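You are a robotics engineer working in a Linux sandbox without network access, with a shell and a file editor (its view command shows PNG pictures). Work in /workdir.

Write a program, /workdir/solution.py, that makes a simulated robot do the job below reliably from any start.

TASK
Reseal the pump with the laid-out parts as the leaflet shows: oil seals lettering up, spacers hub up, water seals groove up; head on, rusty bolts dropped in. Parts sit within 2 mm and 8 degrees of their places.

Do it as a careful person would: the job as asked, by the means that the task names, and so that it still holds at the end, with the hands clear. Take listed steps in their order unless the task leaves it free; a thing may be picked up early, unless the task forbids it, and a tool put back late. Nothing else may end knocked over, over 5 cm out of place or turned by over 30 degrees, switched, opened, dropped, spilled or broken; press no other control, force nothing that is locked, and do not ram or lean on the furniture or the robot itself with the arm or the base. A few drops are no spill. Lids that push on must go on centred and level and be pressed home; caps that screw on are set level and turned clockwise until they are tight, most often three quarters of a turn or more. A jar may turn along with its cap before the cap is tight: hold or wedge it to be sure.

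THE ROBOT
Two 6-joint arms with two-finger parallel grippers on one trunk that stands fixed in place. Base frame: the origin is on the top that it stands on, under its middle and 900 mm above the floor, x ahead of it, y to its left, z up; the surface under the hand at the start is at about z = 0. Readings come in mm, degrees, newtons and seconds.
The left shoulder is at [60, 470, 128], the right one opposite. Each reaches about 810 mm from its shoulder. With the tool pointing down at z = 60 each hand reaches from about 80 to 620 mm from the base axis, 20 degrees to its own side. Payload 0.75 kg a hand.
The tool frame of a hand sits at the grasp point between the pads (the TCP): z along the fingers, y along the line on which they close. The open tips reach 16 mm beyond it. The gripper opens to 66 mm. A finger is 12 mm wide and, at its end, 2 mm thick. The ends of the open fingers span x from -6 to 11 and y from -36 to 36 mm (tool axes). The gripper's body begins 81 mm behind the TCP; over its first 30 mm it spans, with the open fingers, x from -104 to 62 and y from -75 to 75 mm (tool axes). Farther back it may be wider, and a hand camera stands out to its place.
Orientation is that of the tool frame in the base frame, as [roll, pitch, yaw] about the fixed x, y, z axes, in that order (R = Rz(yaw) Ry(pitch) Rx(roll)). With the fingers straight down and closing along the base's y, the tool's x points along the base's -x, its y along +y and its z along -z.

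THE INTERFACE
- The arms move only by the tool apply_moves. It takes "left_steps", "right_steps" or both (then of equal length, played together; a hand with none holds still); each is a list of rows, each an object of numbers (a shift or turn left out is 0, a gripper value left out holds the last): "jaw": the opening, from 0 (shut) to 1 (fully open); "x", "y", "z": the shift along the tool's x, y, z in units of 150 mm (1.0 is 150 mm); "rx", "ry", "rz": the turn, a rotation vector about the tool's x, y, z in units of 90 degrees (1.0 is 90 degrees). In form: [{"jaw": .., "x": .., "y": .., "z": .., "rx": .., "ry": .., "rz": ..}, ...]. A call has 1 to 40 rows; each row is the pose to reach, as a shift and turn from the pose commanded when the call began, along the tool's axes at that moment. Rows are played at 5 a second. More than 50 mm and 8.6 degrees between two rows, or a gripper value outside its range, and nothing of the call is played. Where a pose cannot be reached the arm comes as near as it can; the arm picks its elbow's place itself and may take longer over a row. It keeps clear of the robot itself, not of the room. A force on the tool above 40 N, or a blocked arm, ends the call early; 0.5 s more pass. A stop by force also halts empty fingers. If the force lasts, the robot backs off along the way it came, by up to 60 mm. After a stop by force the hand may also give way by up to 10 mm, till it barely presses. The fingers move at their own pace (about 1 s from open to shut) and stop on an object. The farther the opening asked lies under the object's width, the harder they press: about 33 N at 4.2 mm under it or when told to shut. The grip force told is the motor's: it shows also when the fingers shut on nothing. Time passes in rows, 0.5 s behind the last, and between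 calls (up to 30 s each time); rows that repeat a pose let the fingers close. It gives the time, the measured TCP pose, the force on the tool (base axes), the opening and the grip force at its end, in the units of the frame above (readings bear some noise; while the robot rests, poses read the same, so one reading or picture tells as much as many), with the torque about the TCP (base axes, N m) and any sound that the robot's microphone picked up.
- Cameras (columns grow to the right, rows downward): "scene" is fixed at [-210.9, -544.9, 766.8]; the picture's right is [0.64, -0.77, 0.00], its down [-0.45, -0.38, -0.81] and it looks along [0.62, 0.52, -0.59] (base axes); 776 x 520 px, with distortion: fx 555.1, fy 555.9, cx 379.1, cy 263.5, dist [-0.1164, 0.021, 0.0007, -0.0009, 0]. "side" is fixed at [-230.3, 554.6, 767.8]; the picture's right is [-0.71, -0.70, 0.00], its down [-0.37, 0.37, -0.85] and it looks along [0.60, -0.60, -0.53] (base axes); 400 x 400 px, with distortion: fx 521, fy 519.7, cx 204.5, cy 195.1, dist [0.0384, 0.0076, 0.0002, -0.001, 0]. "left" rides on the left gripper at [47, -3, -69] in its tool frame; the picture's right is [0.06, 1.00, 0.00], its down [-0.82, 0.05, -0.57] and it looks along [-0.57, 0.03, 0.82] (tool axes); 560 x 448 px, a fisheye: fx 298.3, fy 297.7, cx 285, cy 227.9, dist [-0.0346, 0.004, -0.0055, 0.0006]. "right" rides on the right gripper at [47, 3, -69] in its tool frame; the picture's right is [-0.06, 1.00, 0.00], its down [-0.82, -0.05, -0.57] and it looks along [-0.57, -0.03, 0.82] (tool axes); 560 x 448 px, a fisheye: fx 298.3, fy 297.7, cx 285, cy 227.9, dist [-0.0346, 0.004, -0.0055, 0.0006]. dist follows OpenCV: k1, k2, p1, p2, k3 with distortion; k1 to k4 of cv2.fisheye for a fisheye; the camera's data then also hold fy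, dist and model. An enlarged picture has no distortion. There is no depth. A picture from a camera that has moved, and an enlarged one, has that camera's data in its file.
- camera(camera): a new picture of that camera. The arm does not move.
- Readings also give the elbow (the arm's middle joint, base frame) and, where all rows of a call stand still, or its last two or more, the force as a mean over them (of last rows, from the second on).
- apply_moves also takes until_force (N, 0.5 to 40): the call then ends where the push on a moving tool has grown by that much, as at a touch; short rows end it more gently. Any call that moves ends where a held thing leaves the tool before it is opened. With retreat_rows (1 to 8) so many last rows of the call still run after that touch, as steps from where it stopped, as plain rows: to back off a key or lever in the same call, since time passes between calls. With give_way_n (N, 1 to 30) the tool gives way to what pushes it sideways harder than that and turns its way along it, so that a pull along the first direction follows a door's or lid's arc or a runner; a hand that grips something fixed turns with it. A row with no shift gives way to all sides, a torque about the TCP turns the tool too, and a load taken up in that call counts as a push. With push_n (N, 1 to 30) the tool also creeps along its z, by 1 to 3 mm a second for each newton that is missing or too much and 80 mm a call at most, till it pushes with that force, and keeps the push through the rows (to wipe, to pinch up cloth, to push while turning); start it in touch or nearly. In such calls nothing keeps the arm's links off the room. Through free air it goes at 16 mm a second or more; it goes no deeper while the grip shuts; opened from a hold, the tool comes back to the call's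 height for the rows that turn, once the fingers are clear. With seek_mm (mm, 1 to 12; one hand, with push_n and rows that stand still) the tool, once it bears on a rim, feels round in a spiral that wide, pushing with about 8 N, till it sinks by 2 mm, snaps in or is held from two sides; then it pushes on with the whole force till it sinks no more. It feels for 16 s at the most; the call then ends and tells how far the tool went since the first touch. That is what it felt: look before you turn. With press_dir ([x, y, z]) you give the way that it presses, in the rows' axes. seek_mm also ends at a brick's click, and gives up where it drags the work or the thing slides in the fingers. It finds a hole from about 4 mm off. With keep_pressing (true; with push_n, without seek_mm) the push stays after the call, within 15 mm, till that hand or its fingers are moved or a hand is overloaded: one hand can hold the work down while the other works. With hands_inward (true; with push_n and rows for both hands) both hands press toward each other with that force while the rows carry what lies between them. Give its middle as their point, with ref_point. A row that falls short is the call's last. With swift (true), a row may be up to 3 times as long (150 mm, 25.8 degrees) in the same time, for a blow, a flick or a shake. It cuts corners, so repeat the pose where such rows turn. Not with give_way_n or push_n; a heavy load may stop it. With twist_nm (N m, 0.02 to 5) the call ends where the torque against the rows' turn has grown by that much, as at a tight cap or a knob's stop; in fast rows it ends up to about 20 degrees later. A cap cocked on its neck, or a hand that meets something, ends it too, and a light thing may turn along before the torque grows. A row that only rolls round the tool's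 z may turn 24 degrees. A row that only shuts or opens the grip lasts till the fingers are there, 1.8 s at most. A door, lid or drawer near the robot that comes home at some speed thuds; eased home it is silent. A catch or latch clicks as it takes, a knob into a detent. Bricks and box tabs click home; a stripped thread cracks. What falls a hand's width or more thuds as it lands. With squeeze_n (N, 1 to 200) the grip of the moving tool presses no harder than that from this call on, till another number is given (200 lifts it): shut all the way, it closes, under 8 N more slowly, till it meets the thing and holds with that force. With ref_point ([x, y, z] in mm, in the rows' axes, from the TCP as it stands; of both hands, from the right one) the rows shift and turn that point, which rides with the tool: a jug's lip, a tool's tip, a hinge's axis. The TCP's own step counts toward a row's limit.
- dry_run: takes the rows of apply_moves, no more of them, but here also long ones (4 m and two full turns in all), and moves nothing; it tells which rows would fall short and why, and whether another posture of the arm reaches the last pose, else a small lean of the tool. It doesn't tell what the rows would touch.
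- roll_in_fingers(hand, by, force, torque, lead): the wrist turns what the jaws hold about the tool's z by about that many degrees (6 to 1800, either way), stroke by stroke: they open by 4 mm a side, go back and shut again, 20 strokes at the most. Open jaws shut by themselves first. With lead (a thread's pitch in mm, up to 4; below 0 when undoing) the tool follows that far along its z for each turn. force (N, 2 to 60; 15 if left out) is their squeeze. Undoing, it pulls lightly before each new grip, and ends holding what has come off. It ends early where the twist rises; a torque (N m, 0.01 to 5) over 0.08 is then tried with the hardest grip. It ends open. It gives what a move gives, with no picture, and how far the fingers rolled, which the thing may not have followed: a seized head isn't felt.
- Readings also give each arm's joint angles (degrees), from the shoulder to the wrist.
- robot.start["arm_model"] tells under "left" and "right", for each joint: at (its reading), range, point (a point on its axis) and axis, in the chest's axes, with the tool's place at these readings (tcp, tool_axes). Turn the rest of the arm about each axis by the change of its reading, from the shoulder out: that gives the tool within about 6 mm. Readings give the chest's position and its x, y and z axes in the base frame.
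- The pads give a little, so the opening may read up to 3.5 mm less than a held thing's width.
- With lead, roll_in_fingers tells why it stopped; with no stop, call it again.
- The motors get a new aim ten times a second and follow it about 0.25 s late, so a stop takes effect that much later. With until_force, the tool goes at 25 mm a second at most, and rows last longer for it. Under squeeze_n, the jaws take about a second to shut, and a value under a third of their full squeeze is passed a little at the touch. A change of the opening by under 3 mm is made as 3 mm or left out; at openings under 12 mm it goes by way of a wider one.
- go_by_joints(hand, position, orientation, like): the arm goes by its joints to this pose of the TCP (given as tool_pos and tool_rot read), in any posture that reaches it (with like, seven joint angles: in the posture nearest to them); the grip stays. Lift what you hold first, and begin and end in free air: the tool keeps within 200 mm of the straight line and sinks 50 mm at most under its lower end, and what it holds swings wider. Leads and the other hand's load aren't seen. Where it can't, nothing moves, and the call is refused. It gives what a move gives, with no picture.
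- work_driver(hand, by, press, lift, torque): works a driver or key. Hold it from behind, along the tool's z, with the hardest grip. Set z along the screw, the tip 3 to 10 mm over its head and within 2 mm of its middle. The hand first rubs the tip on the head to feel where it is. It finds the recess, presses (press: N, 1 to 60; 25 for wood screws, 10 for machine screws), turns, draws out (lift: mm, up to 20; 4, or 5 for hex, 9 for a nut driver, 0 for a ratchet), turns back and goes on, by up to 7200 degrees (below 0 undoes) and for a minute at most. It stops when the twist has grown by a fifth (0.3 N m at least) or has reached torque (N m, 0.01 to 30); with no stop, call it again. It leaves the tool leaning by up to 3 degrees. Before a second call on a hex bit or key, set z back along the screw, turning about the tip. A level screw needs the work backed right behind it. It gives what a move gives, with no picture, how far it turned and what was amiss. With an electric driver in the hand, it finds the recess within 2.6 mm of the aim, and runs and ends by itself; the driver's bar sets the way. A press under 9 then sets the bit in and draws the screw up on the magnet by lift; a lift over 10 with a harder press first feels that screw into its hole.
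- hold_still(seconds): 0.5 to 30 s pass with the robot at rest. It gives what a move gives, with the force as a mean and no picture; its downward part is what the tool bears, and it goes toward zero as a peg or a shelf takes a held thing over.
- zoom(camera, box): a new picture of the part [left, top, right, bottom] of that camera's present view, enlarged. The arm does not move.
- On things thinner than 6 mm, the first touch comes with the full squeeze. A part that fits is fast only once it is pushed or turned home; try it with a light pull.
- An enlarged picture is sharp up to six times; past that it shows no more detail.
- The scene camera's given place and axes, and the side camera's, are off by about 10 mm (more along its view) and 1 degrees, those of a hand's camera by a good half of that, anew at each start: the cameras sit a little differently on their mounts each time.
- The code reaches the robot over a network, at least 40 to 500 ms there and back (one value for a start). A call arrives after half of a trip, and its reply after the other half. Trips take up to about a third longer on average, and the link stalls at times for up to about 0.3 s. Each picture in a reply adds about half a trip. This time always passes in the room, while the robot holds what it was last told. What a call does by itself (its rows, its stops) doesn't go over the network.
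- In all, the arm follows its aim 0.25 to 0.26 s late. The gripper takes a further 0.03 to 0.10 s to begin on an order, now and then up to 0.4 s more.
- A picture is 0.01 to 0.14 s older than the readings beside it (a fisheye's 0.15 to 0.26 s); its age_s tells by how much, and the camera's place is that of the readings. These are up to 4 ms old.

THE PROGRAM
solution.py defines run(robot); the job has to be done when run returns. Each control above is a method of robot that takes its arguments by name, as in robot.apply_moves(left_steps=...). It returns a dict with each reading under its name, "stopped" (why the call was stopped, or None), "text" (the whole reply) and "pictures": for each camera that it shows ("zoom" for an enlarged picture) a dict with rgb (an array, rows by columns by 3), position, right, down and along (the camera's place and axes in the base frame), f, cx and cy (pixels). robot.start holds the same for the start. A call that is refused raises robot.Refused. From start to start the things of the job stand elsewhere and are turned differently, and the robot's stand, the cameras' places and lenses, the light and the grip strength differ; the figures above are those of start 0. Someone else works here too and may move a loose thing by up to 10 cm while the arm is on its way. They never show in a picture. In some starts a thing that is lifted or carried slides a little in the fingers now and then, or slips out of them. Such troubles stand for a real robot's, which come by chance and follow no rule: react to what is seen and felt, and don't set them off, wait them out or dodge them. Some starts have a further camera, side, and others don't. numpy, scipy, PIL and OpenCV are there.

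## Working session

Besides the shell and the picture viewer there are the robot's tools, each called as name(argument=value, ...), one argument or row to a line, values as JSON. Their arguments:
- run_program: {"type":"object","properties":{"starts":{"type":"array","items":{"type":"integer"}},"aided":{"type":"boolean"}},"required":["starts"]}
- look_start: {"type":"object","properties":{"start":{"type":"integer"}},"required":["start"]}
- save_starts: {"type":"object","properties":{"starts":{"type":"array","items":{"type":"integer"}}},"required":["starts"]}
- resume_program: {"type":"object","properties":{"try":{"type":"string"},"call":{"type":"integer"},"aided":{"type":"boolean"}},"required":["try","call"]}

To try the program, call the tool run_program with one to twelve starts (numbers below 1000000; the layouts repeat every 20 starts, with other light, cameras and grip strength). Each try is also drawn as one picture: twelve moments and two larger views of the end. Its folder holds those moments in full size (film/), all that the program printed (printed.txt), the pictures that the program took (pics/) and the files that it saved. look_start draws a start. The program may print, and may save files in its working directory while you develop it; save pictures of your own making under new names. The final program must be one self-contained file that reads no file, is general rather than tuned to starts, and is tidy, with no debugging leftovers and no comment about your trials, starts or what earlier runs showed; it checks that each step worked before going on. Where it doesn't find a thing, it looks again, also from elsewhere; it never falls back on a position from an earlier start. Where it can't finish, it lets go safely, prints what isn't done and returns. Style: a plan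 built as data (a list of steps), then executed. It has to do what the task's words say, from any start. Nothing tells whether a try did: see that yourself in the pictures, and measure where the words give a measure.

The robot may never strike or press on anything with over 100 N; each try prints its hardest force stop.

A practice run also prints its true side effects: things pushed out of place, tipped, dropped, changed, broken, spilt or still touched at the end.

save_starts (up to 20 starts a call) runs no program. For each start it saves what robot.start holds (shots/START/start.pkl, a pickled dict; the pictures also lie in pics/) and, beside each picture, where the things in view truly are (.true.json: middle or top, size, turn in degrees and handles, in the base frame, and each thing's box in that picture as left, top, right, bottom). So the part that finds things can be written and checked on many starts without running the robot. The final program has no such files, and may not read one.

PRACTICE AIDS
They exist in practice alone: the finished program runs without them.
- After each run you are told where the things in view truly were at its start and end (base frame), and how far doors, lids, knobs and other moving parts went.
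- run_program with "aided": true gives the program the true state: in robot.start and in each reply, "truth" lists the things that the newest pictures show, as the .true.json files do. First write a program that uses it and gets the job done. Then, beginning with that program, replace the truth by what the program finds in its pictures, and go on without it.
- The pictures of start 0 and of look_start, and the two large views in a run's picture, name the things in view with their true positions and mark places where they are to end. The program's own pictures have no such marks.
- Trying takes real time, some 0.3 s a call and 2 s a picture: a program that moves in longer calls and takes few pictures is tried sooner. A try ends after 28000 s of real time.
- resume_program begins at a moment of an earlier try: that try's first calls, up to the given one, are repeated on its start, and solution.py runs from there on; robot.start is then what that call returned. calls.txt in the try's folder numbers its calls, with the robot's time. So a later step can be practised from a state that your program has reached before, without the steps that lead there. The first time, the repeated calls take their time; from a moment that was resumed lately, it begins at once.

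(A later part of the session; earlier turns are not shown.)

```bash
cd /workdir; wc -l dev/src/*; cat dev/src/a_core.py
```

```text
   670 dev/src/a_core.py
   183 dev/src/b_edges.py
   158 dev/src/c_parts.py
   123 dev/src/d_map.py
   210 dev/src/e_see.py
   112 dev/src/f_bench.py
   188 dev/src/g_stock.py
   215 dev/src/h_handle.py
   176 dev/src/i_rings.py
   271 dev/src/j_head.py
   150 dev/src/k_bolts.py
    64 dev/src/z_plan.py
  2520 total
import math
from collections import namedtuple
from functools import partial
from itertools import product

import cv2
import numpy as np
from scipy import ndimage
from scipy.spatial.transform import Rotation

UP = np.array([0.0, 0.0, 1.0])
EX, EY = np.eye(3)[:2]
HANDS = ("left", "right")


class Failed(Exception):
    """A step could not be done."""


class Lost(Failed):
    """A thing is not where it was thought to be; a new look round may help."""


# ---------------------------------------------------------------- geometry

def vec(*values):
    return np.array(values, float)


def norm(v):
    return float(np.linalg.norm(v))


def unit(v):
    v = np.asarray(v, float)
    return v / (np.linalg.norm(v, axis=-1, keepdims=True) + 1e-12)


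def turn(rotvec):
    """Rotation matrix of a rotation vector in degrees."""
    return cv2.Rodrigues(np.radians(np.asarray(rotvec, float)))[0]


def turn_of(rot):
    return np.degrees(Rotation.from_matrix(rot).as_rotvec())


def rot_y(deg):
    c, s = math.cos(math.radians(deg)), math.sin(math.radians(deg))
    return np.array([[c, 0, s], [0, 1, 0], [-s, 0, c]])


def rot_z(deg):
    c, s = math.cos(math.radians(deg)), math.sin(math.radians(deg))
    return np.array([[c, -s, 0], [s, c, 0], [0, 0, 1]])


def swing(a, b):
    """The least rotation that takes direction a to direction b."""
    axis = np.cross(unit(a), unit(b))
    return turn(unit(axis) * math.degrees(math.atan2(norm(axis), unit(a) @ unit(b))))


def angle_between(a, b):
    return math.degrees(math.acos(np.clip(unit(a) @ unit(b), -1, 1)))


def heading(v):
    return math.degrees(math.atan2(v[1], v[0]))


def wrap(deg):
    return (deg + 180) % 360 - 180


def nearest_rotation(m):
    u, _, vt = np.linalg.svd(m)
    return u @ vt


def attitude(yaw, lean=0.0):
    """Fingers down, the camera looking toward yaw; a positive lean raises the camera."""
    return rot_z(yaw) @ rot_y(180 + lean)


class Pose:
    """A rigid transform."""

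    def __init__(self, p, rot):
        self.p, self.rot = np.asarray(p, float), np.asarray(rot, float)

    def __matmul__(self, other):
        return Pose(self.p + self.rot @ other.p, self.rot @ other.rot)

    def __call__(self, points):
        return np.asarray(points, float) @ self.rot.T + self.p

    def inv(self):
        return Pose(-self.rot.T @ self.p, self.rot.T)

    def shifted(self, d):
        return Pose(self.p + d, self.rot)

    def toward(self, other, part):
        w = turn_of(self.rot.T @ other.rot)
        return Pose(self.p + part * (other.p - self.p), self.rot @ turn(part * w))


def pose_at(point, in_tool, rot):
    """The tool pose of this rotation that brings a point of the tool to a place."""
    return Pose(point - rot @ in_tool, rot)


class Kinematics:
    """An arm with a spherical wrist, its lengths taken from the robot's arm model."""

    JOINTS = [0, 1, 3, 4, 5, 6]

    def __init__(self, model, chest):
        axes = unit(np.array(model["axis"])[self.JOINTS])
        points = np.array(model["point"])[self.JOINTS] + chest
        link = Pose(np.zeros(3), np.eye(3))
        zero_axes, zero_points = [], []
        for axis, point, at in zip(axes, points, np.array(model["at"])[self.JOINTS]):
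            zero_axes.append(link.rot @ axis)
            zero_points.append(link(point))
            back = turn(-at * axis)
            link = link @ Pose(point - back @ point, back)
        self.sign = np.round(np.sum(zero_axes, axis=1))
        self.range = np.array(model["range"])[self.JOINTS]
        self.shoulder = zero_points[1]
        upper = zero_points[2] - self.shoulder
        self.upper = norm(upper)
        self.crank = math.degrees(math.atan2(upper[0], upper[2]))
        self.fore = norm(zero_points[4] - zero_points[2])
        self.hand = norm(link(np.array(model["tcp"]) + chest) - zero_points[4])

    def frames(self, q):
        """The elbow, the wrist and the tool's pose."""
        t = q * self.sign
        base = rot_z(t[0])
        elbow = self.shoulder + self.upper * (base @ rot_y(t[1] + self.crank))[:, 2]
        fore = base @ rot_y(t[1] + t[2])
        wrist = elbow + self.fore * fore[:, 2]
        rot = fore @ rot_z(t[3]) @ rot_y(t[4]) @ rot_z(t[5])
        return elbow, wrist, Pose(wrist + self.hand * rot[:, 2], rot)

    def forward(self, q):
        return self.frames(q)[2]

    def inverse(self, pose, near=None):
        """Joint angles with the wrist bent down (or nearest to `near`); None out of reach."""
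        w = pose.p - self.hand * pose.rot[:, 2] - self.shoulder
        bend = (w @ w - self.upper ** 2 - self.fore ** 2) / (2 * self.upper * self.fore)
        if abs(bend) > 1:
            if near is None:
                return None
            bend = np.sign(bend)
        bend = math.acos(bend)
        rise = math.atan2(math.hypot(w[0], w[1]), w[2]) - math.atan2(
            self.fore * math.sin(bend), self.upper + self.fore * math.cos(bend))
        t = [heading(w), math.degrees(rise) - self.crank, math.degrees(bend) + self.crank]
        m = (rot_z(t[0]) @ rot_y(t[1] + t[2])).T @ pose.rot
        t += [heading(m[:, 2]), math.degrees(math.acos(np.clip(m[2, 2], -1, 1))),
              heading((-m[2, 0], m[2, 1]))]
        q = np.array(t) * self.sign
        if near is None:
            return q
        other = q * [1, 1, 1, 1, -1, 1] + [0, 0, 0, 180, 0, 180]
        options = [near + wrap(o - near) for o in (q, other)]
        return min(options, key=lambda o: np.abs(o - near).sum())

    def jacobian(self, q, in_tool):
        """Shift of a point of the tool (mm) and the tool's turn, per degree of each joint."""
        here = self.forward(q)
        columns = []
        for d in np.eye(6) * 0.01:
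            there = self.forward(q + d)
            spin = there.rot @ here.rot.T
            columns.append(np.r_[there(in_tool) - here(in_tool),
                                 np.degrees([spin[2, 1], spin[0, 2], spin[1, 0]])] * 100)
        return np.array(columns).T


# ---------------------------------------------------------------- pictures

class Picture:
    """A hand camera's picture; its pose follows the arm's present calibration."""

    def __init__(self, data, arm):
        self.rgb = np.ascontiguousarray(data["rgb"])
        self.height, self.width = self.rgb.shape[:2]
        self.focal = vec(data["f"], data.get("fy", data["f"]))
        self.centre = vec(data["cx"], data["cy"])
        self.dist = np.array(data["dist"], float) if data.get("model") == "fisheye" else None
        axes = np.array([data["right"], data["down"], data["along"]], float).T
        self.given = Pose(data["position"], nearest_rotation(axes))
        self.arm, self.jaw, self.tool_read = arm, arm.jaw, arm.read_pose()
        self.locate()

    def locate(self):
        self.q = self.arm.joints_of_camera(self.given, self.tool_read)
        self.tool = self.arm.true_pose(self.q)
        self.camera = self.tool @ self.arm.mount

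    def stretch(self, angle):
        k, a = self.dist, angle * angle
        return 1 + a * (k[0] + a * (k[1] + a * (k[2] + a * k[3])))

    def pixels(self, local):
        """Pixels of points given in the camera's frame."""
        if self.dist is None:
            return self.centre + self.focal * local[..., :2] / np.maximum(local[..., 2:], 1e-6)
        r = np.hypot(local[..., 0], local[..., 1]) + 1e-12
        angle = np.minimum(np.arctan2(r, local[..., 2]), 1.25)
        return self.centre + self.focal * local[..., :2] * (angle * self.stretch(angle) / r)[..., None]

    def project(self, points):
        return self.pixels((np.asarray(points, float) - self.camera.p) @ self.camera.rot)

    def rays(self, uv):
        """Directions of pixels in the camera's frame."""
        xy = (np.asarray(uv, float) - self.centre) / self.focal
        if self.dist is None:
            return unit(np.concatenate([xy, np.ones_like(xy[..., :1])], -1))
        r = np.linalg.norm(xy, axis=-1, keepdims=True) + 1e-12
        angle = r
        for _ in range(8):
            angle = r / self.stretch(np.minimum(angle, 1.25))
        return np.concatenate([xy / r * np.sin(angle), np.cos(angle)], -1)

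    def on_level(self, uv, z):
        d = self.rays(uv) @ self.camera.rot.T
        return self.camera.p + d * ((z - self.camera.p[2]) / d[..., 2])[..., None]

    def shows(self, uv, margin=0):
        inside = ((uv[..., 0] >= margin) & (uv[..., 0] <= self.width - 1 - margin)
                  & (uv[..., 1] >= margin) & (uv[..., 1] <= self.height - 1 - margin))
        if self.dist is None:
            return inside
        return inside & (np.linalg.norm((uv - self.centre) / self.focal, axis=-1) < 0.93)

    def sample(self, image, uv):
        """Values of an image of this picture's size at a 2-D array of pixels."""
        uv = uv.astype(np.float32)
        return cv2.remap(image, uv[..., 0], uv[..., 1], cv2.INTER_LINEAR,
                         borderMode=cv2.BORDER_REPLICATE)

    def gray(self):
        return cv2.cvtColor(self.rgb.astype(np.float32), cv2.COLOR_RGB2GRAY)


# ---------------------------------------------------------------- the arm

OPEN, FULL_SQUEEZE = 66.0, 200
OUT_OF_REACH = "out of reach"
TIP = vec(2.8, 0.5, 16)  # the middle of the fingers' ends, in the tool's frame
WAIST, SHOULDER, ELBOW, FOREARM, WRIST, ROLL = range(6)
STIFFNESS = vec(0.75, 3.6, 3.8, 1.0, 1.5, 0.5)  # N m a degree


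class Arm:
    """One arm: its calibration, its commanded pose and its moves, all in true coordinates."""

    def __init__(self, robot, hand):
        start = robot.start
        self.robot, self.hand, self.side = robot, hand, 1 if hand == "left" else -1
        self.kin = Kinematics(start["arm_model"][hand], np.array(start["chest position"]))
        self.reading = start
        self.q = np.array(start[hand + "_joint angles"])[Kinematics.JOINTS]
        self.note(start)
        self.command, self.load, self.other = self.read_pose(), 0.0, None
        self.offset = np.zeros(6)
        camera = start["pictures"][hand]
        axes = nearest_rotation(np.array([camera["right"], camera["down"], camera["along"]]).T)
        self.given_mount = self.read_pose().inv() @ Pose(camera["position"], axes)
        self.given_bias = np.zeros(3)
        self.mount = self.given_mount
        self.lens = Picture(camera, self)

    def read_pose(self):
        rot = Rotation.from_euler("xyz", self.reading[self.hand + "_tool_rot"], degrees=True)
        return Pose(self.reading[self.hand + "_tool_pos"], rot.as_matrix())

    def note(self, reading):
        self.reading = reading
        self.jaw = reading[self.hand + "_gripper_width"]
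        near = np.array(reading[self.hand + "_joint angles"])[Kinematics.JOINTS]
        self.q = self.kin.inverse(self.read_pose(), near)

    def joints_of_camera(self, given, tool_read):
        pose = given.shifted(-self.given_bias) @ self.given_mount.inv()
        return self.kin.inverse(pose, self.kin.inverse(tool_read, self.q))

    def true_pose(self, q=None):
        return self.kin.forward((self.q if q is None else q) + self.offset)

    def joints(self, pose, near=None):
        """Joint readings at which the tool truly has this pose."""
        q = self.kin.inverse(pose, None if near is None else near + self.offset)
        return None if q is None else q - self.offset

    def margin(self, q):
        """Degrees that this posture keeps from the joints' limits and from singular postures."""
        if q is None:
            return -99.0
        limits = min((q - self.kin.range[:, 0]).min(), (self.kin.range[:, 1] - q).min())
        return min(limits, q[2] - self.kin.crank - 10, abs(q[4]) - 12)

    def strain(self, q):
        """How ill a posture suits fine work; infinite if it cannot be taken."""
        if self.margin(q) < 3 or q[ELBOW] < 42:
            return math.inf
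        return (max(0, 62 - q[ELBOW]) + 0.4 * max(0, abs(q[FOREARM]) - 55) + max(0, 30 - q[WRIST])
                + 0.1 * max(0, abs(q[ROLL]) - 90) + 0.3 * max(0, q[WRIST] - 110))

    def look(self):
        data = self.robot.camera(camera=self.hand)["pictures"][self.hand]
        return self.seen(data)

    def zoom(self, points, margin=0.0):
        """An enlarged picture round these points."""
        points = np.atleast_2d(points)
        camera = self.true_pose() @ self.mount
        uv = self.lens.pixels(camera.inv()(points))
        pad = margin * self.lens.focal[0] / norm(points.mean(0) - camera.p)
        half = min(max((uv.max(0) - uv.min(0)).max() / 2 + pad, 42), 200)
        size = vec(self.lens.width, self.lens.height)
        middle = np.clip((uv.max(0) + uv.min(0)) / 2, half, size - half)
        box = [int(round(v)) for v in np.r_[middle - half, middle + half]]
        return self.seen(self.robot.zoom(camera=self.hand, box=box)["pictures"]["zoom"])

    def seen(self, data):
        picture = Picture(data, self)
        self.q = picture.q
        return picture

    def play(self, poses, jaws, **options):
        """Send commanded poses as rows, in as few calls as the limits allow; gives why it stopped."""
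        queue, last = [], self.command
        for pose, jaw in zip(poses, jaws):
            count = math.ceil(max(norm(pose.p - last.p) / 48, norm(turn_of(last.rot.T @ pose.rot)) / 8, 1))
            queue += [(last.toward(pose, (k + 1) / count), jaw) for k in range(count)]
            last = pose
        stopped = None
        while queue and not stopped:
            rows = []
            for pose, jaw in queue[:40]:
                step = self.command.inv() @ pose
                spin = turn_of(step.rot)
                if norm(spin) > 150:
                    break
                row = dict(zip(("x", "y", "z", "rx", "ry", "rz"),
                               map(float, np.r_[step.p / 150, spin / 90])))
                if jaw is not None:
                    row["jaw"] = float(np.clip(jaw / OPEN, 0, 1))
                rows.append(row)
            self.note(self.robot.apply_moves(**{self.hand + "_steps": rows}, **options))
            self.command, queue = queue[len(rows) - 1][0], queue[len(rows):]
            stopped = self.reading["stopped"] or (OUT_OF_REACH in self.reading["text"] and OUT_OF_REACH)
        if self.reading["stopped"]:  # a stop changes the commands of both arms
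            self.other.take_command()
        if stopped:
            self.take_command()
        return stopped

    def droop(self, q):
        """How far each joint hangs behind its command by gravity, and trails it by friction."""
        elbow, wrist, tool = self.kin.frames(q)
        t = q * self.kin.sign
        fore = rot_z(t[0]) @ rot_y(t[1] + t[2])
        out = (elbow - self.kin.shoulder) @ rot_z(t[0])[:, 0] / self.kin.upper
        lever = np.cross(UP, tool.rot[:, 2])
        roll, pitch = lever @ fore[:, 2], lever @ (fore @ rot_z(t[3]))[:, 1]
        sag = vec(0, -0.56 - 0.84 * out, -0.48, 0.37 * roll, -0.18 * pitch, 0)
        friction = vec(0.14, 0.5 + 0.48 * abs(out), 0.38, 0.13, 0.16, 0.1)
        if self.load:
            extra = self.load * self.kin.jacobian(q, TIP)[2] * 57.3 / 1000 / STIFFNESS
            sag, friction = sag + extra, friction + 0.3 * np.abs(extra)
        return sag, friction

    def take_command(self):
        """Give an absolute command for the present posture, so that the commanded pose is known."""
        pose = self.kin.forward(self.q + self.droop(self.q)[0])
        angles = Rotation.from_matrix(pose.rot).as_euler("xyz", degrees=True)
        try:
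            self.note(self.robot.go_by_joints(hand=self.hand, position=pose.p.tolist(), orientation=angles.tolist(),
                                              like=self.reading[self.hand + "_joint angles"]))
        except self.robot.Refused:
            pose = self.read_pose()
        self.command = pose

    def steps(self, start, goal, pace, straight):
        """Joint angles from start to goal, along a line in space or in the joints."""
        a, b = self.kin.forward(start), self.kin.forward(goal)
        count = max(1, math.ceil(norm(b.p - a.p) / pace))
        while True:
            path = [start]
            for k in range(1, count + 1):
                q = start + (goal - start) * k / count
                path.append(self.kin.inverse(a.toward(b, k / count), q) if straight else q)
            poses = [self.kin.forward(q) for q in path]
            most = max(max(norm(v.p - u.p) / pace, norm(turn_of(u.rot.T @ v.rot)) / 5)
                       for u, v in zip(poses, poses[1:]))
            if most <= 1.001:
                return path[1:]
            count = math.ceil(count * most)

    def follow(self, legs, jaw=None, rest=1, **options):
        """Go through legs of (joint angles, mm a row, straight).

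        A joint that moves is led by its friction; one that stands keeps its command.
        """
        path, commands = [self.q], []
        for goal, pace, straight in legs:
            path += self.steps(path[-1], goal, pace, straight)
        sag, friction = self.droop(self.q)
        lead = np.clip(self.kin.inverse(self.command, self.q) - self.q - sag, -friction - 0.3, friction + 0.3)
        for before, q in zip(path, path[1:]):
            sag, friction = self.droop(q)
            moving = np.clip((q - before) / 0.04, -1, 1)
            lead = friction * moving + (1 - np.abs(moving)) * lead
            commands.append(self.kin.forward(q + sag + lead))
        commands += commands[-1:] * rest
        return self.play(commands, [jaw] * len(commands), **options)

    def move(self, *poses, pace=25.0, **options):
        """Go in straight lines through true poses."""
        legs, q = [], self.q
        for pose in poses:
            q = self.joints(pose, q)
            legs.append((q, pace, True))
        return self.follow(legs, **options)

    def route(self, goal, height, pace=35.0):
        """Legs that rise, swing over at this height of the fingertips, and come down to a true pose."""
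        if self.joints(goal) is None:
            raise Failed("%s is out of the %s arm's reach" % (np.round(goal.p), self.hand))
        legs = []
        for pose, near in ((self.true_pose(), self.q), (goal, None)):
            rise = max(0.0, height - pose(TIP)[2])
            while rise > 5 and self.margin(self.joints(pose.shifted(rise * UP))) < 0:
                rise -= 5
            legs.append((self.joints(pose.shifted(rise * UP), near), pace, near is not None))
        return legs + [(self.joints(goal), pace * 0.6, True)]

    def travel(self, goal, height, **options):
        return self.follow(self.route(goal, height), **options)

    def grip(self, width, squeeze=FULL_SQUEEZE):
        self.play([self.command] * 2, [width] * 2, squeeze_n=squeeze)

    def relax(self):
        """Stay in place, and press on nothing."""
        self.play([self.kin.forward(self.q + self.droop(self.q)[0])] * 2, [None] * 2)

    def lacking(self, point, target):
        """Turns of shoulder, forearm and wrist that bring a point of the tool to a target, and their mm."""
        joints, turns = [SHOULDER, FOREARM, WRIST], np.zeros(6)
        slopes = self.kin.jacobian(self.q + self.offset, point)[:3]
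        for _ in range(2):
            turns[joints] += np.linalg.solve(slopes[:, joints], target - self.true_pose(self.q + turns)(point))
        return turns, turns * np.linalg.norm(slopes, axis=0), slopes

    def above(self, pose, height):
        """Joint angles from which the shoulder alone lowers the tool by this height to a pose."""
        q = self.joints(pose, self.q)
        q[SHOULDER] += height / self.kin.jacobian(q, TIP)[2, SHOULDER]
        return q

    def align(self, point, target, within, tries=6):
        """Aim the wrist so that the shoulder alone will lower a point of the tool onto a target.

        The joints stick and slip, so each try backs off by a degree and lands anew.
        """
        extra = np.zeros(6)
        for _ in range(tries):
            turns, miss, slopes = self.lacking(point, target)
            if math.hypot(miss[FOREARM], miss[WRIST]) < within:
                break
            wanted = np.isin(np.arange(6), (FOREARM, WRIST)) & (np.abs(miss) > 0.6 * within)
            goal = self.q + wanted * turns
            back = wanted * np.where(slopes[2] > -0.3, 0.8, -0.8)
            self.follow([(goal + back, 25, False), (goal + wanted * extra, 2, False)])
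            extra = np.clip(extra + 0.6 * wanted * (goal - self.q), -0.5, 0.5)

    def lower(self, point, z, pace=3.0, urges=0, **options):
        """Bring a point of the tool to a level by the shoulder alone, urging it on where it stays higher."""
        def shoulder_turn():
            miss = z - self.true_pose()(point)[2]
            return np.eye(6)[SHOULDER] * miss / self.kin.jacobian(self.q, point)[2, SHOULDER]

        self.follow([(self.q + shoulder_turn(), pace, False)], **options)
        for _ in range(urges):
            if self.true_pose()(point)[2] > z + 0.6:
                aim = self.kin.forward(self.kin.inverse(self.command, self.q) + 0.8 * shoulder_turn())
                self.play([aim] * 2, [None] * 2)

    def drag(self, point, target, pace=1.5):
        """Draw a point of the tool to a target by shoulder and wrist alone, which keeps it bearing down."""
        return self.follow([(self.q + self.lacking(point, target)[0], pace, False)], rest=2)

    def rise(self, height, pace=8.0, **options):
        return self.move(self.true_pose().shifted(height * UP), pace=pace, **options)


# ---------------------------------------------------------------- self-calibration

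def skew(v):
    return np.cross(np.eye(3), v[..., None, :])


def find_features(picture):
    gray = (255 * (picture.gray() / 255) ** 0.6).astype(np.uint8)
    gray = cv2.resize(gray, None, fx=2, fy=2, interpolation=cv2.INTER_CUBIC)
    sift = cv2.SIFT_create(nfeatures=1500, contrastThreshold=0.012)
    keys, codes = sift.detectAndCompute(gray, cv2.resize(picture.arm.open_view, None, fx=2, fy=2))
    uv = (np.array([k.pt for k in keys]) + 0.25) / 2 - 0.5
    return picture.rays(uv), np.sqrt(codes / codes.sum(1, keepdims=True))


def feature_tracks(pictures):
    """Lists of (picture index, ray) that show one and the same spot of the room."""
    features = [find_features(p) for p in pictures]
    parent = {}

    def root(key):
        while parent.setdefault(key, key) != key:
            key = parent[key]
        return key

    for i, (rays_i, codes_i) in enumerate(features):
        for j, (rays_j, codes_j) in enumerate(features[:i]):
            likeness = codes_i @ codes_j.T
            best = likeness.argmax(1)
            top = np.sqrt(np.maximum(1 - np.partition(likeness, -2, axis=1)[:, -2:], 0))
            a = np.flatnonzero(top[:, 1] < 0.78 * top[:, 0])
            b = best[a]
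            one, two = pictures[i].camera, pictures[j].camera
            plane = unit(np.cross(two.p - one.p, rays_i[a] @ one.rot.T))
            fits = np.abs(np.sum(plane * (rays_j[b] @ two.rot.T), 1)) < 0.22
            a, b = a[fits], b[fits]
            if len(a) < 14:
                continue
            _, inlier = cv2.findEssentialMat(
                rays_i[a, :2] / rays_i[a, 2:], rays_j[b, :2] / rays_j[b, 2:], np.eye(3),
                cv2.RANSAC, 0.999, 0.003)
            if inlier is not None and inlier.sum() >= 14:
                for k in np.flatnonzero(inlier):
                    parent[root((i, a[k]))] = root((j, b[k]))
    groups = {}
    for key in list(parent):
        groups.setdefault(root(key), []).append(key)
    return [[(i, features[i][0][k]) for i, k in group] for group in groups.values()
            if len(group) >= 3 and len({i for i, _ in group}) == len(group)]


def crossing(origins, directions):
    """The point nearest to some rays, and how well they fix it."""
    across = np.eye(3) - directions[:, :, None] * directions[:, None, :]
    total = across.sum(0) + 1e-9 * np.eye(3)
    return np.linalg.solve(total, np.einsum("nij,nj->i", across, origins)), np.linalg.eigvalsh(total)[0]


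def open_view(pictures):
    """The part of a hand camera's pictures that its own dark fingers leave free."""
    bright = np.percentile([p.gray() for p in pictures], 85, axis=0)
    return cv2.erode(np.uint8(bright > 0.4 * np.percentile(bright, 80)), np.ones((11, 11)))


def fit_given_mount(arm, pictures):
    """How the camera's given place relates to the tool's reading."""
    rots = [p.tool_read.rot.T @ p.given.rot for p in pictures]
    rows = [np.c_[p.tool_read.rot, np.eye(3)] for p in pictures] + [0.2 * np.eye(6)[3:]]
    gaps = [p.given.p - p.tool_read.p for p in pictures] + [np.zeros(3)]
    x = np.linalg.lstsq(np.vstack(rows), np.concatenate(gaps), rcond=None)[0]
    arm.given_mount, arm.given_bias = Pose(x[:3], nearest_rotation(np.mean(rots, 0))), x[3:]
    arm.mount = arm.given_mount


def calibrate(arms, pictures):
    """Bundle adjustment of the joints' zero errors and the cameras' mounts; gives the spots."""
    for arm in arms:
        own = [p for p in pictures if p.arm is arm]
        arm.open_view, arm.offset = open_view(own), np.zeros(6)
        fit_given_mount(arm, own)
    for picture in pictures:
        picture.locate()
    tracks, spots = [], []
    for track in feature_tracks(pictures):
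        spot, strength = crossing(np.array([pictures[i].camera.p for i, _ in track]),
                                  np.array([pictures[i].camera.rot @ ray for i, ray in track]))
        if strength > 0.02:
            tracks.append(track)
            spots.append(spot)
    if len(tracks) < 60:
        raise Lost("too few features to calibrate the hand cameras")
    spots = np.array(spots)
    view = np.array([i for track in tracks for i, _ in track])
    spot = np.array([k for k, track in enumerate(tracks) for _ in track])
    ray = np.array([r for track in tracks for _, r in track])
    spread = np.r_[np.tile([2, 2, 2, 6, 2, 2, 6, 6, 8, 0.5, 0.5, 0.5], len(arms)),
                   np.tile([0.2, 0.2, 0.2, 0.03, 0.03, 0.03], len(pictures))]
    x = np.zeros(len(spread))
    first = 12 * len(arms)
    for scale in (30, 20, 10, 10, 5, 5, 3, 2, 1.5, 1, 1, 0.7, 0.7, 0.5, 0.5, 0.5, 0.5, 0.5):
        places, rots = [], []
        slopes = np.zeros((len(pictures), 6, len(x)))
        for i, picture in enumerate(pictures):
            k, arm, own = 12 * arms.index(picture.arm), picture.arm, slice(first + 6 * i, first + 6 * i + 6)
            places.append(picture.camera.p + x[own][:3])
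            rots.append(turn(x[own][3:]) @ picture.camera.rot)
            slopes[i, :, k:k + 6] = arm.kin.jacobian(picture.q + arm.offset, arm.mount.p)
            slopes[i, :3, k + 6:k + 9] = slopes[i, 3:, k + 9:k + 12] = picture.tool.rot
            slopes[i, :, own] = np.eye(6)
        to_spot = spots[spot] - np.array(places)[view]
        d, seen = unit(to_spot), np.einsum("nij,nj->ni", np.array(rots)[view], ray)
        error = 300 * (d - seen)
        miss = np.linalg.norm(error, axis=1)
        weight = 3 / np.sqrt(1 + (miss / scale) ** 2)[:, None, None]
        by_spot = (300 * weight * (np.eye(3) - d[:, :, None] * d[:, None, :])
                   / np.linalg.norm(to_spot, axis=1)[:, None, None])
        by_x = np.concatenate([-by_spot, np.radians(300) * weight * skew(seen)], 2) @ slopes[view]
        error = error[:, :, None] * weight
        own = np.tile(1e-5 * np.eye(3), (len(spots), 1, 1))
        mixed, pull = np.zeros((len(spots), 3, len(x))), np.zeros((len(spots), 3, 1))
        for total, term in ((own, by_spot), (mixed, by_x), (pull, error)):
            np.add.at(total, spot, by_spot.transpose(0, 2, 1) @ term)
        inverse = np.linalg.inv(own)
        flat, shared = by_x.reshape(-1, len(x)), mixed.reshape(-1, len(x))
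        step = np.linalg.solve(
            flat.T @ flat - shared.T @ (inverse @ mixed).reshape(-1, len(x)) + np.diag(spread ** -2),
            shared.T @ (inverse @ pull).ravel() - flat.T @ error.ravel() - x / spread ** 2)
        spots -= (inverse @ (pull + mixed @ step[:, None]))[:, :, 0]
        x += step
        for k, arm in enumerate(arms):
            part = x[12 * k:12 * k + 12]
            arm.offset = part[:6].copy()
            arm.mount = Pose(arm.given_mount.p + part[6:9], turn(part[9:]) @ arm.given_mount.rot)
        for picture in pictures:
            picture.locate()
    if np.median(miss) > 0.8:
        raise Lost("the hand cameras' pictures do not agree")
    good = np.bincount(spot, miss > 1, len(spots)) == 0
    return spots[good]


SURVEY = [  # x, y toward the hand's own side, z, yaw toward that side, lean, sideways lean
    (390, 240, 210, 0, 25, 0),
    (330, 130, 130, 50, 0, 0),
    (260, 120, 200, 20, 20, -15),
    (260, 20, 160, -60, 5, 0),
    (370, 60, 150, -110, -5, -10),
    (420, 20, 140, -45, -15, 0),
    (490, 120, 150, -20, -5, -10),
    (470, 200, 200, -80, 10, -15),
    (400, 200, 240, -130, 15, 10),
    (400, 160, 260, -30, -5, 20),
]


def survey_poses(arm, round_number):
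    dx, dy, dz, dyaw = ((0, 0, 0, 0), (-30, 40, 10, 15), (-15, 70, 25, -20))[round_number % 3]
    for x, y, z, yaw, lean, sideways in SURVEY:
        yield Pose((x + dx, arm.side * (y + dy), z + dz),
                   attitude(arm.side * (yaw + dyaw), lean) @ turn((arm.side * sideways, 0, 0)))


def park(arm):
    arm.travel(Pose((270, arm.side * 420, 240), attitude(-arm.side * 15)), 200)
```

```bash
cd /workdir; cat dev/src/j_head.py
```

```text
# ---------------------------------------------------------------- fitting the head

HEAD_WEIGHT = 11.0
TOWER_GRIP, DEEP_GRIP = 39.0, 32.5  # the levels at which the fingers take a tower
TOWER_WIDTH = 26.0
HEAD_TRIES = (0, -1.4, 1.4, -2.8, 2.8)  # mm aside
SHOULDER_TORQUE = 11.6  # N m with which the shoulder still lifts
PLATE = np.array([(x, y, 0) for x in np.linspace(-29, 29, 5) for y in np.linspace(-66, 66, 10)])


def tower_grasp(side, lean, askew=0.0, roll=0.0, level=TOWER_GRIP):
    """The tool's pose in the head's frame; the fingers close across the head's width."""
    return pose_at(level * UP, TIP - 5 * UP, rot_z(side) @ turn((roll, 0, 0)) @ attitude(askew, lean))


def closes_on_tower(grasp):
    """Whether the fingers stay clear of the outer towers when they hold the middle one."""
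    points = grasp(finger_points(TOWER_WIDTH + 0.4))
    outer = radial(np.abs(points) - (0, 30, 0))
    return not ((outer < np.where(points[:, 2] < 47, 13, 11)) & (points[:, 2] < HEAD_HEIGHT + 2)).any()


def holds_tower(arm):
    return -3 < arm.jaw - TOWER_WIDTH < 5


def shoulder_torque(arm, pose):
    """What the arm's own weight and the head's ask of the shoulder."""
    elbow, wrist, tool = arm.kin.frames(arm.kin.inverse(pose))
    weights = 20.6 * (elbow - arm.kin.shoulder) + 12.5 * (wrist - elbow) + 4.35 * (tool.p - wrist)
    out = rot_z(heading(wrist - arm.kin.shoulder))[:, 0]
    return (weights + 10.3 * (tool(TIP) - arm.kin.shoulder)) @ out / 1000


def swung(arm, pose, rise, waist, twist):
    """A tool's pose after the elbow has raised the wrist, the waist has turned and the hand has swung round the wrist."""
    elbow, wrist, _ = arm.kin.frames(arm.kin.inverse(pose))
    z = wrist[2] - elbow[2] + rise
    wrist = elbow + unit((wrist - elbow) * [1, 1, 0]) * math.sqrt(arm.kin.fore ** 2 - z ** 2) + z * UP
    wrist = arm.kin.shoulder + rot_z(waist) @ (wrist - arm.kin.shoulder)
    return pose_at(wrist, -arm.kin.hand * UP, rot_z(waist + twist) @ pose.rot)


class HeadFitter(RingFitter):
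    """Brings the head within the shoulder's strength and sets it on the pump."""

    def find_head(self, part, arms=None):
        """Look at the head from above; gives whether its fifth boss was made out."""
        best = None
        for slant in (8, 30):
            arm = self.view(part.pose((HEAD_HEIGHT + 4) * UP), 150, arms, slant=slant)
            fit, lead = see_head(arm.zoom(part.pose(HOLES + BOSS_HEIGHT * UP), 26), part.pose, 16)
            note("head", fit.pose.p, fit.pose.p - part.pose.p, heading(fit.pose.rot[:, 0]), fit.share, lead, [fit.share_of(k) for k in range(7)])
            if best is None or fit.share > best[0].share:
                best = fit, lead
            if fit.share > 0.6 and lead > 12:
                break
        if best[0].share < 0.42:
            raise Lost("the head is not where it stood")
        part.pose = best[0].pose
        return best[1] > 12

    def carrying_grasp(self, part):
        """A grasp in which the left arm can lift the head and set it on the pump; None if there is none."""
        arm, clearance, options = self.left, Clearance(self.bench, 42, part), []
        for side, lean in product((-90, 90), range(-20, 16, 5)):
            grasp = tower_grasp(side, lean, level=DEEP_GRIP)
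            poses = [part.pose @ grasp, self.pump @ grasp]
            poses += [poses[0].shifted((self.pump.p[2] + 50 - part.pose.p[2]) * UP), poses[1].shifted(40 * UP)]
            cost = sum(arm.strain(arm.joints(pose)) for pose in poses) / 2 + 0.3 * abs(lean + 5)
            if cost < math.inf and max(shoulder_torque(arm, pose) for pose in poses) < SHOULDER_TORQUE:
                options.append((cost, grasp))
        on_bench = part.pose.p[2] < PUMP_HEIGHT / 2
        best = cheapest(options, lambda option: on_bench and clearance.cost(part.pose @ option[1]))

    def hops(self, part):
        """Arms, grasps, and turns of waist and hand that bring the head to a free spot nearer by, with their costs."""
        room, clearance, home = self.bench.room(part), Clearance(self.bench, 42, part), self.left.kin.shoulder
        turns = np.array(list(product(range(-60, 61, 4), range(-160, 161, 10))))
        by_waist, by_both = (np.array([rot_z(waist + k * twist).T for waist, twist in turns]) for k in (0, 1))
        options = []
        for side, lean, askew, roll in product((-90, 90), range(-54, -11, 7), (-7, 0, 7), (-8, 0, 8)):
            grasp = tower_grasp(side, lean, askew, roll)
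            pose = part.pose @ grasp
            if not closes_on_tower(grasp) or clearance.cost(pose) > 0:
                continue
            for arm in self.arms:
                q = arm.joints(pose)
                if arm.margin(q) < 3 or q[ELBOW] < 36:
                    continue
                wrist = pose(-arm.kin.hand * UP)
                plate = (((wrist - arm.kin.shoulder) @ by_waist)[:, None] + (part.pose(PLATE) - wrist) @ by_both
                         + arm.kin.shoulder)
                reach, gap = radial(plate.mean(1) - home), self.bench.under(room, plate).min(1)
                cost = (np.maximum(0, reach - 400) * 0.3 + np.maximum(0, 16 - gap) * 2 + np.abs(turns) @ (0.1, 0.04)
                        + 1.5 * max(0, 66 - q[ELBOW]) + 0.2 * abs(lean) + 0.5 * abs(askew) + 0.9 * abs(roll))
                nearer = reach < radial(part.pose.p - home) - 30
                options += [(cost[k], arm, grasp, *turns[k]) for k in np.flatnonzero(nearer & (gap > 7))]
        return sorted(options, key=lambda option: option[0])

    def plan_hop(self, part):
        """The arm, the grasp, the rise and the turns of the best hop whose way is clear."""
        clearance = Clearance(self.bench, 42, part)
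        for _, arm, grasp, waist, twist in self.hops(part):
            start, load = part.pose @ grasp, grasp.inv()(PLATE)
            end = swung(arm, start, 0, waist, twist)
            if arm.margin(arm.joints(end)) < 6 or clearance.cost(end) > 0:
                continue
            for rise in (26, 38, 52):
                path = [swung(arm, start, rise, waist * t, twist * t) for t in np.linspace(0, 1, 24)]
                joints = np.array([q for q in map(arm.joints, path) if arm.margin(q) > 3])
                if len(joints) < len(path) or np.abs(np.diff(joints, axis=0)).max() > 25:
                    break
                if clearance.passes(path, load):
                    return arm, grasp, rise, waist, twist
        raise Failed("there is no way to bring the head nearer")

    def close_on_tower(self, part, arm, grasp):
        goal = part.pose @ grasp
        self.go(arm, arm.true_pose(arm.above(goal, 32)), 44)
        arm.follow([(arm.above(goal, 8), 6, False)])
        arm.align(TIP, goal(TIP), 1.0, 4)
        arm.lower(TIP, goal(TIP)[2], urges=1)
        arm.relax()
        arm.grip(0)
        part.hold = arm.true_pose().inv() @ part.pose
        note("took head", arm.hand, arm.jaw, (goal.inv() @ arm.true_pose()).p)
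        if not holds_tower(arm):
            self.let_go_of_head(part, arm)
            raise Lost("the head is not in the fingers")

    def take_head(self, part, arm, grasp):
        self.close_on_tower(part, arm, grasp)
        arm.load = HEAD_WEIGHT

    def set_head_back(self, part, arm):
        """Set the head down where it was taken, if it is still in the fingers."""
        if arm.jaw > 10:
            there = part.pose @ part.hold.inv()
            if radial(there.p - arm.true_pose().p) > 15:
                self.go(arm, there.shifted(45 * UP), load=part.hold(PLATE - 20 * UP), pace=18)
            arm.move(there.shifted(4 * UP), pace=3, rest=2)
        pose = part.pose
        self.let_go_of_head(part, arm)
        part.pose = pose

    def let_go_of_head(self, part, arm):
        arm.load = 0.0
        arm.relax()
        pose = arm.true_pose() @ part.hold
        part.pose, part.hold = Pose(pose.p, rot_z(heading(pose.rot[:, 0]))), None
        arm.grip(44)
        arm.rise(36)

    def hop(self, part):
        """Far out the shoulder cannot lift the head, but it can hold still while the other joints move it."""
        arm, grasp, rise, waist, twist = self.plan_hop(part)
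        note("hop", arm.hand, rise, waist, twist, arm.joints(part.pose @ grasp))
        self.take_head(part, arm, grasp)
        start, level = arm.true_pose(), part.pose.p[2]

        def height():
            return (arm.true_pose() @ part.hold).p[2] - level

        for _ in range(8):
            if height() < rise - 5:
                arm.move(swung(arm, arm.true_pose(), rise - height() + 1, 0, 0), pace=5, rest=2)
                note("lifted", height(), arm.q, arm.reading[arm.hand + "_ft_force"], arm.jaw)
                continue
            arm.relax()
            here = arm.true_pose()
            wrists = [pose(-arm.kin.hand * UP) - arm.kin.shoulder for pose in (start, here)]
            waist_left = waist - wrap(heading(wrists[1]) - heading(wrists[0]))
            twist_left = wrap(waist + twist - waist_left - turn_of(here.rot @ start.rot.T)[2])
            count = 3 + int(max(abs(waist_left + twist_left) / 3.5, abs(twist_left) / 3.5, abs(waist_left)))
            eased = (1 - np.cos(np.linspace(0, math.pi, count)[1:])) / 2
            stopped = arm.move(*[swung(arm, here, 0, waist_left * t, twist_left * t) for t in eased], rest=2)
            note("swung", (arm.true_pose() @ part.hold).p, arm.q, arm.reading[arm.hand + "_ft_force"], arm.jaw)
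            if not stopped:
                break
        for _ in range(4):
            arm.rise(-height() - 5, 4, rest=2)
            note("set down", height(), arm.q, arm.reading[arm.hand + "_ft_force"])
            if height() < 3:
                break
        self.let_go_of_head(part, arm)
        part.pose.p[2] = level

    def sight_head(self, part):
        """Hold the head beside the pump and measure both in one picture; gives the pump's pose, or None if it slipped."""
        arm = self.left
        arm.rise(32, 4)
        note("lifted", (arm.true_pose() @ part.hold).p - part.pose.p, arm.q, arm.reading["left_ft_force"], arm.jaw)
        if holds_tower(arm):
            beside = self.pump.shifted(self.pump.rot @ (-74, 0, 42))
            self.go(arm, beside @ part.hold.inv(), load=part.hold(PLATE - 8 * UP), pace=18)
        if not holds_tower(arm):
            return None
        picture = arm.zoom(np.r_[self.pump(HOLES), (arm.true_pose() @ part.hold)(HOLES + BOSS_HEIGHT * UP)], 12)
        fit = see_held_head(picture, part.hold)
        hold = picture.tool.inv() @ fit.pose
        note("head in hand", (part.hold.inv() @ hold).p, turn_of((part.hold.inv() @ hold).rot), fit.share, [fit.share_of(k) for k in range(7)])
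        if fit.share > 0.4:
            part.hold = hold
        fit = Fit([picture], partial(pump_outline, plungers=()), self.pump, (1, 1, 1, 0.1, 0.1, 0.3),
                  reaches=(8, 6, 4, 3), least=0.03)
        note("pump beside head", fit.pose.p - self.pump.p, turn_of(self.pump.rot.T @ fit.pose.rot), fit.share, [fit.share_of(k) for k in range(5)])
        return fit.pose if fit.share > 0.4 else self.pump

    def land_head(self, part, pump, yaw):
        """Lower the head over the rings; gives whether it goes all the way down.

        Where it rests on the spacers' flanges, it is set down lightly beside that place and drawn outward,
        the one way in which the arm is stiff.
        """
        arm, point, pump = self.left, part.hold.p, pump @ Pose(0 * UP, rot_z(yaw))
        outward = rot_z(heading(pump.p - arm.kin.shoulder))

        def head_at(height):
            return pump.shifted(height * UP) @ part.hold.inv()

        def pressed_height():
            arm.lower(point, pump.p[2] - 7, 2, rest=2)
            note("over pump", pump.inv()(arm.true_pose()(point)), turn_of(pump.rot.T @ arm.true_pose().rot @ part.hold.rot), arm.reading["left_ft_force"])
            return arm.true_pose()(point)[2] - pump.p[2]

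        arm.move(head_at(36), pace=8)
        arm.follow([(arm.above(head_at(3), 20), 3, True)], rest=2)
        arm.align(point, pump(11 * UP), 0.6)
        arm.lower(point, pump.p[2] + 12, 2, rest=2)
        arm.align(point, pump(8 * UP), 0.6)
        rest = pressed_height()
        if rest < 4.9:
            return True
        for aside in HEAD_TRIES:
            arm.follow([(arm.above(head_at(rest), 5.5), 3, True)], rest=2)
            arm.align(point, pump.p + outward @ (-2.3, aside, rest), 0.5)
            note("peck", aside, (arm.true_pose()(point) - pump.p) @ outward)
            arm.lower(point, pump.p[2] + rest - 3.5, 1.5)
            note("touch", (arm.true_pose()(point) - pump.p) @ outward)
            arm.drag(point, pump.p + outward @ (2.8, aside, rest - 3.5), 0.5)
            note("drawn", (arm.true_pose()(point) - pump.p) @ outward)
            if pressed_height() < rest - 4:
                return True
        return False

    def set_head_on(self, part):
        """Set the head that is in the fingers on the pump, or else back where it stood."""
        for yaw in (0, 1.2, -1.2):
            pump = self.sight_head(part)
            if pump is None:
                break
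            if self.land_head(part, pump, yaw):
                return self.let_go_of_head(part, self.left)
        self.set_head_back(part, self.left)

    def fit_head(self, part, _):
        for _ in range(8):
            known = self.find_head(part, [self.left] if part.pose.p[2] > PUMP_HEIGHT / 2 else None)
            off = self.pump.inv() @ part.pose
            note("RESULT head", off.p, turn_of(off.rot))
            if radial(off.p) < 2.2 and abs(off.p[2]) < 2 and abs(heading(off.rot[:, 0])) < 4:
                return
            grasp = self.carrying_grasp(part) if known or radial(off.p) < 20 else None
            if grasp:
                self.take_head(part, self.left, grasp)
                self.set_head_on(part)
            else:
                self.hop(part)
        raise Failed("the head does not sit on the pump")
```

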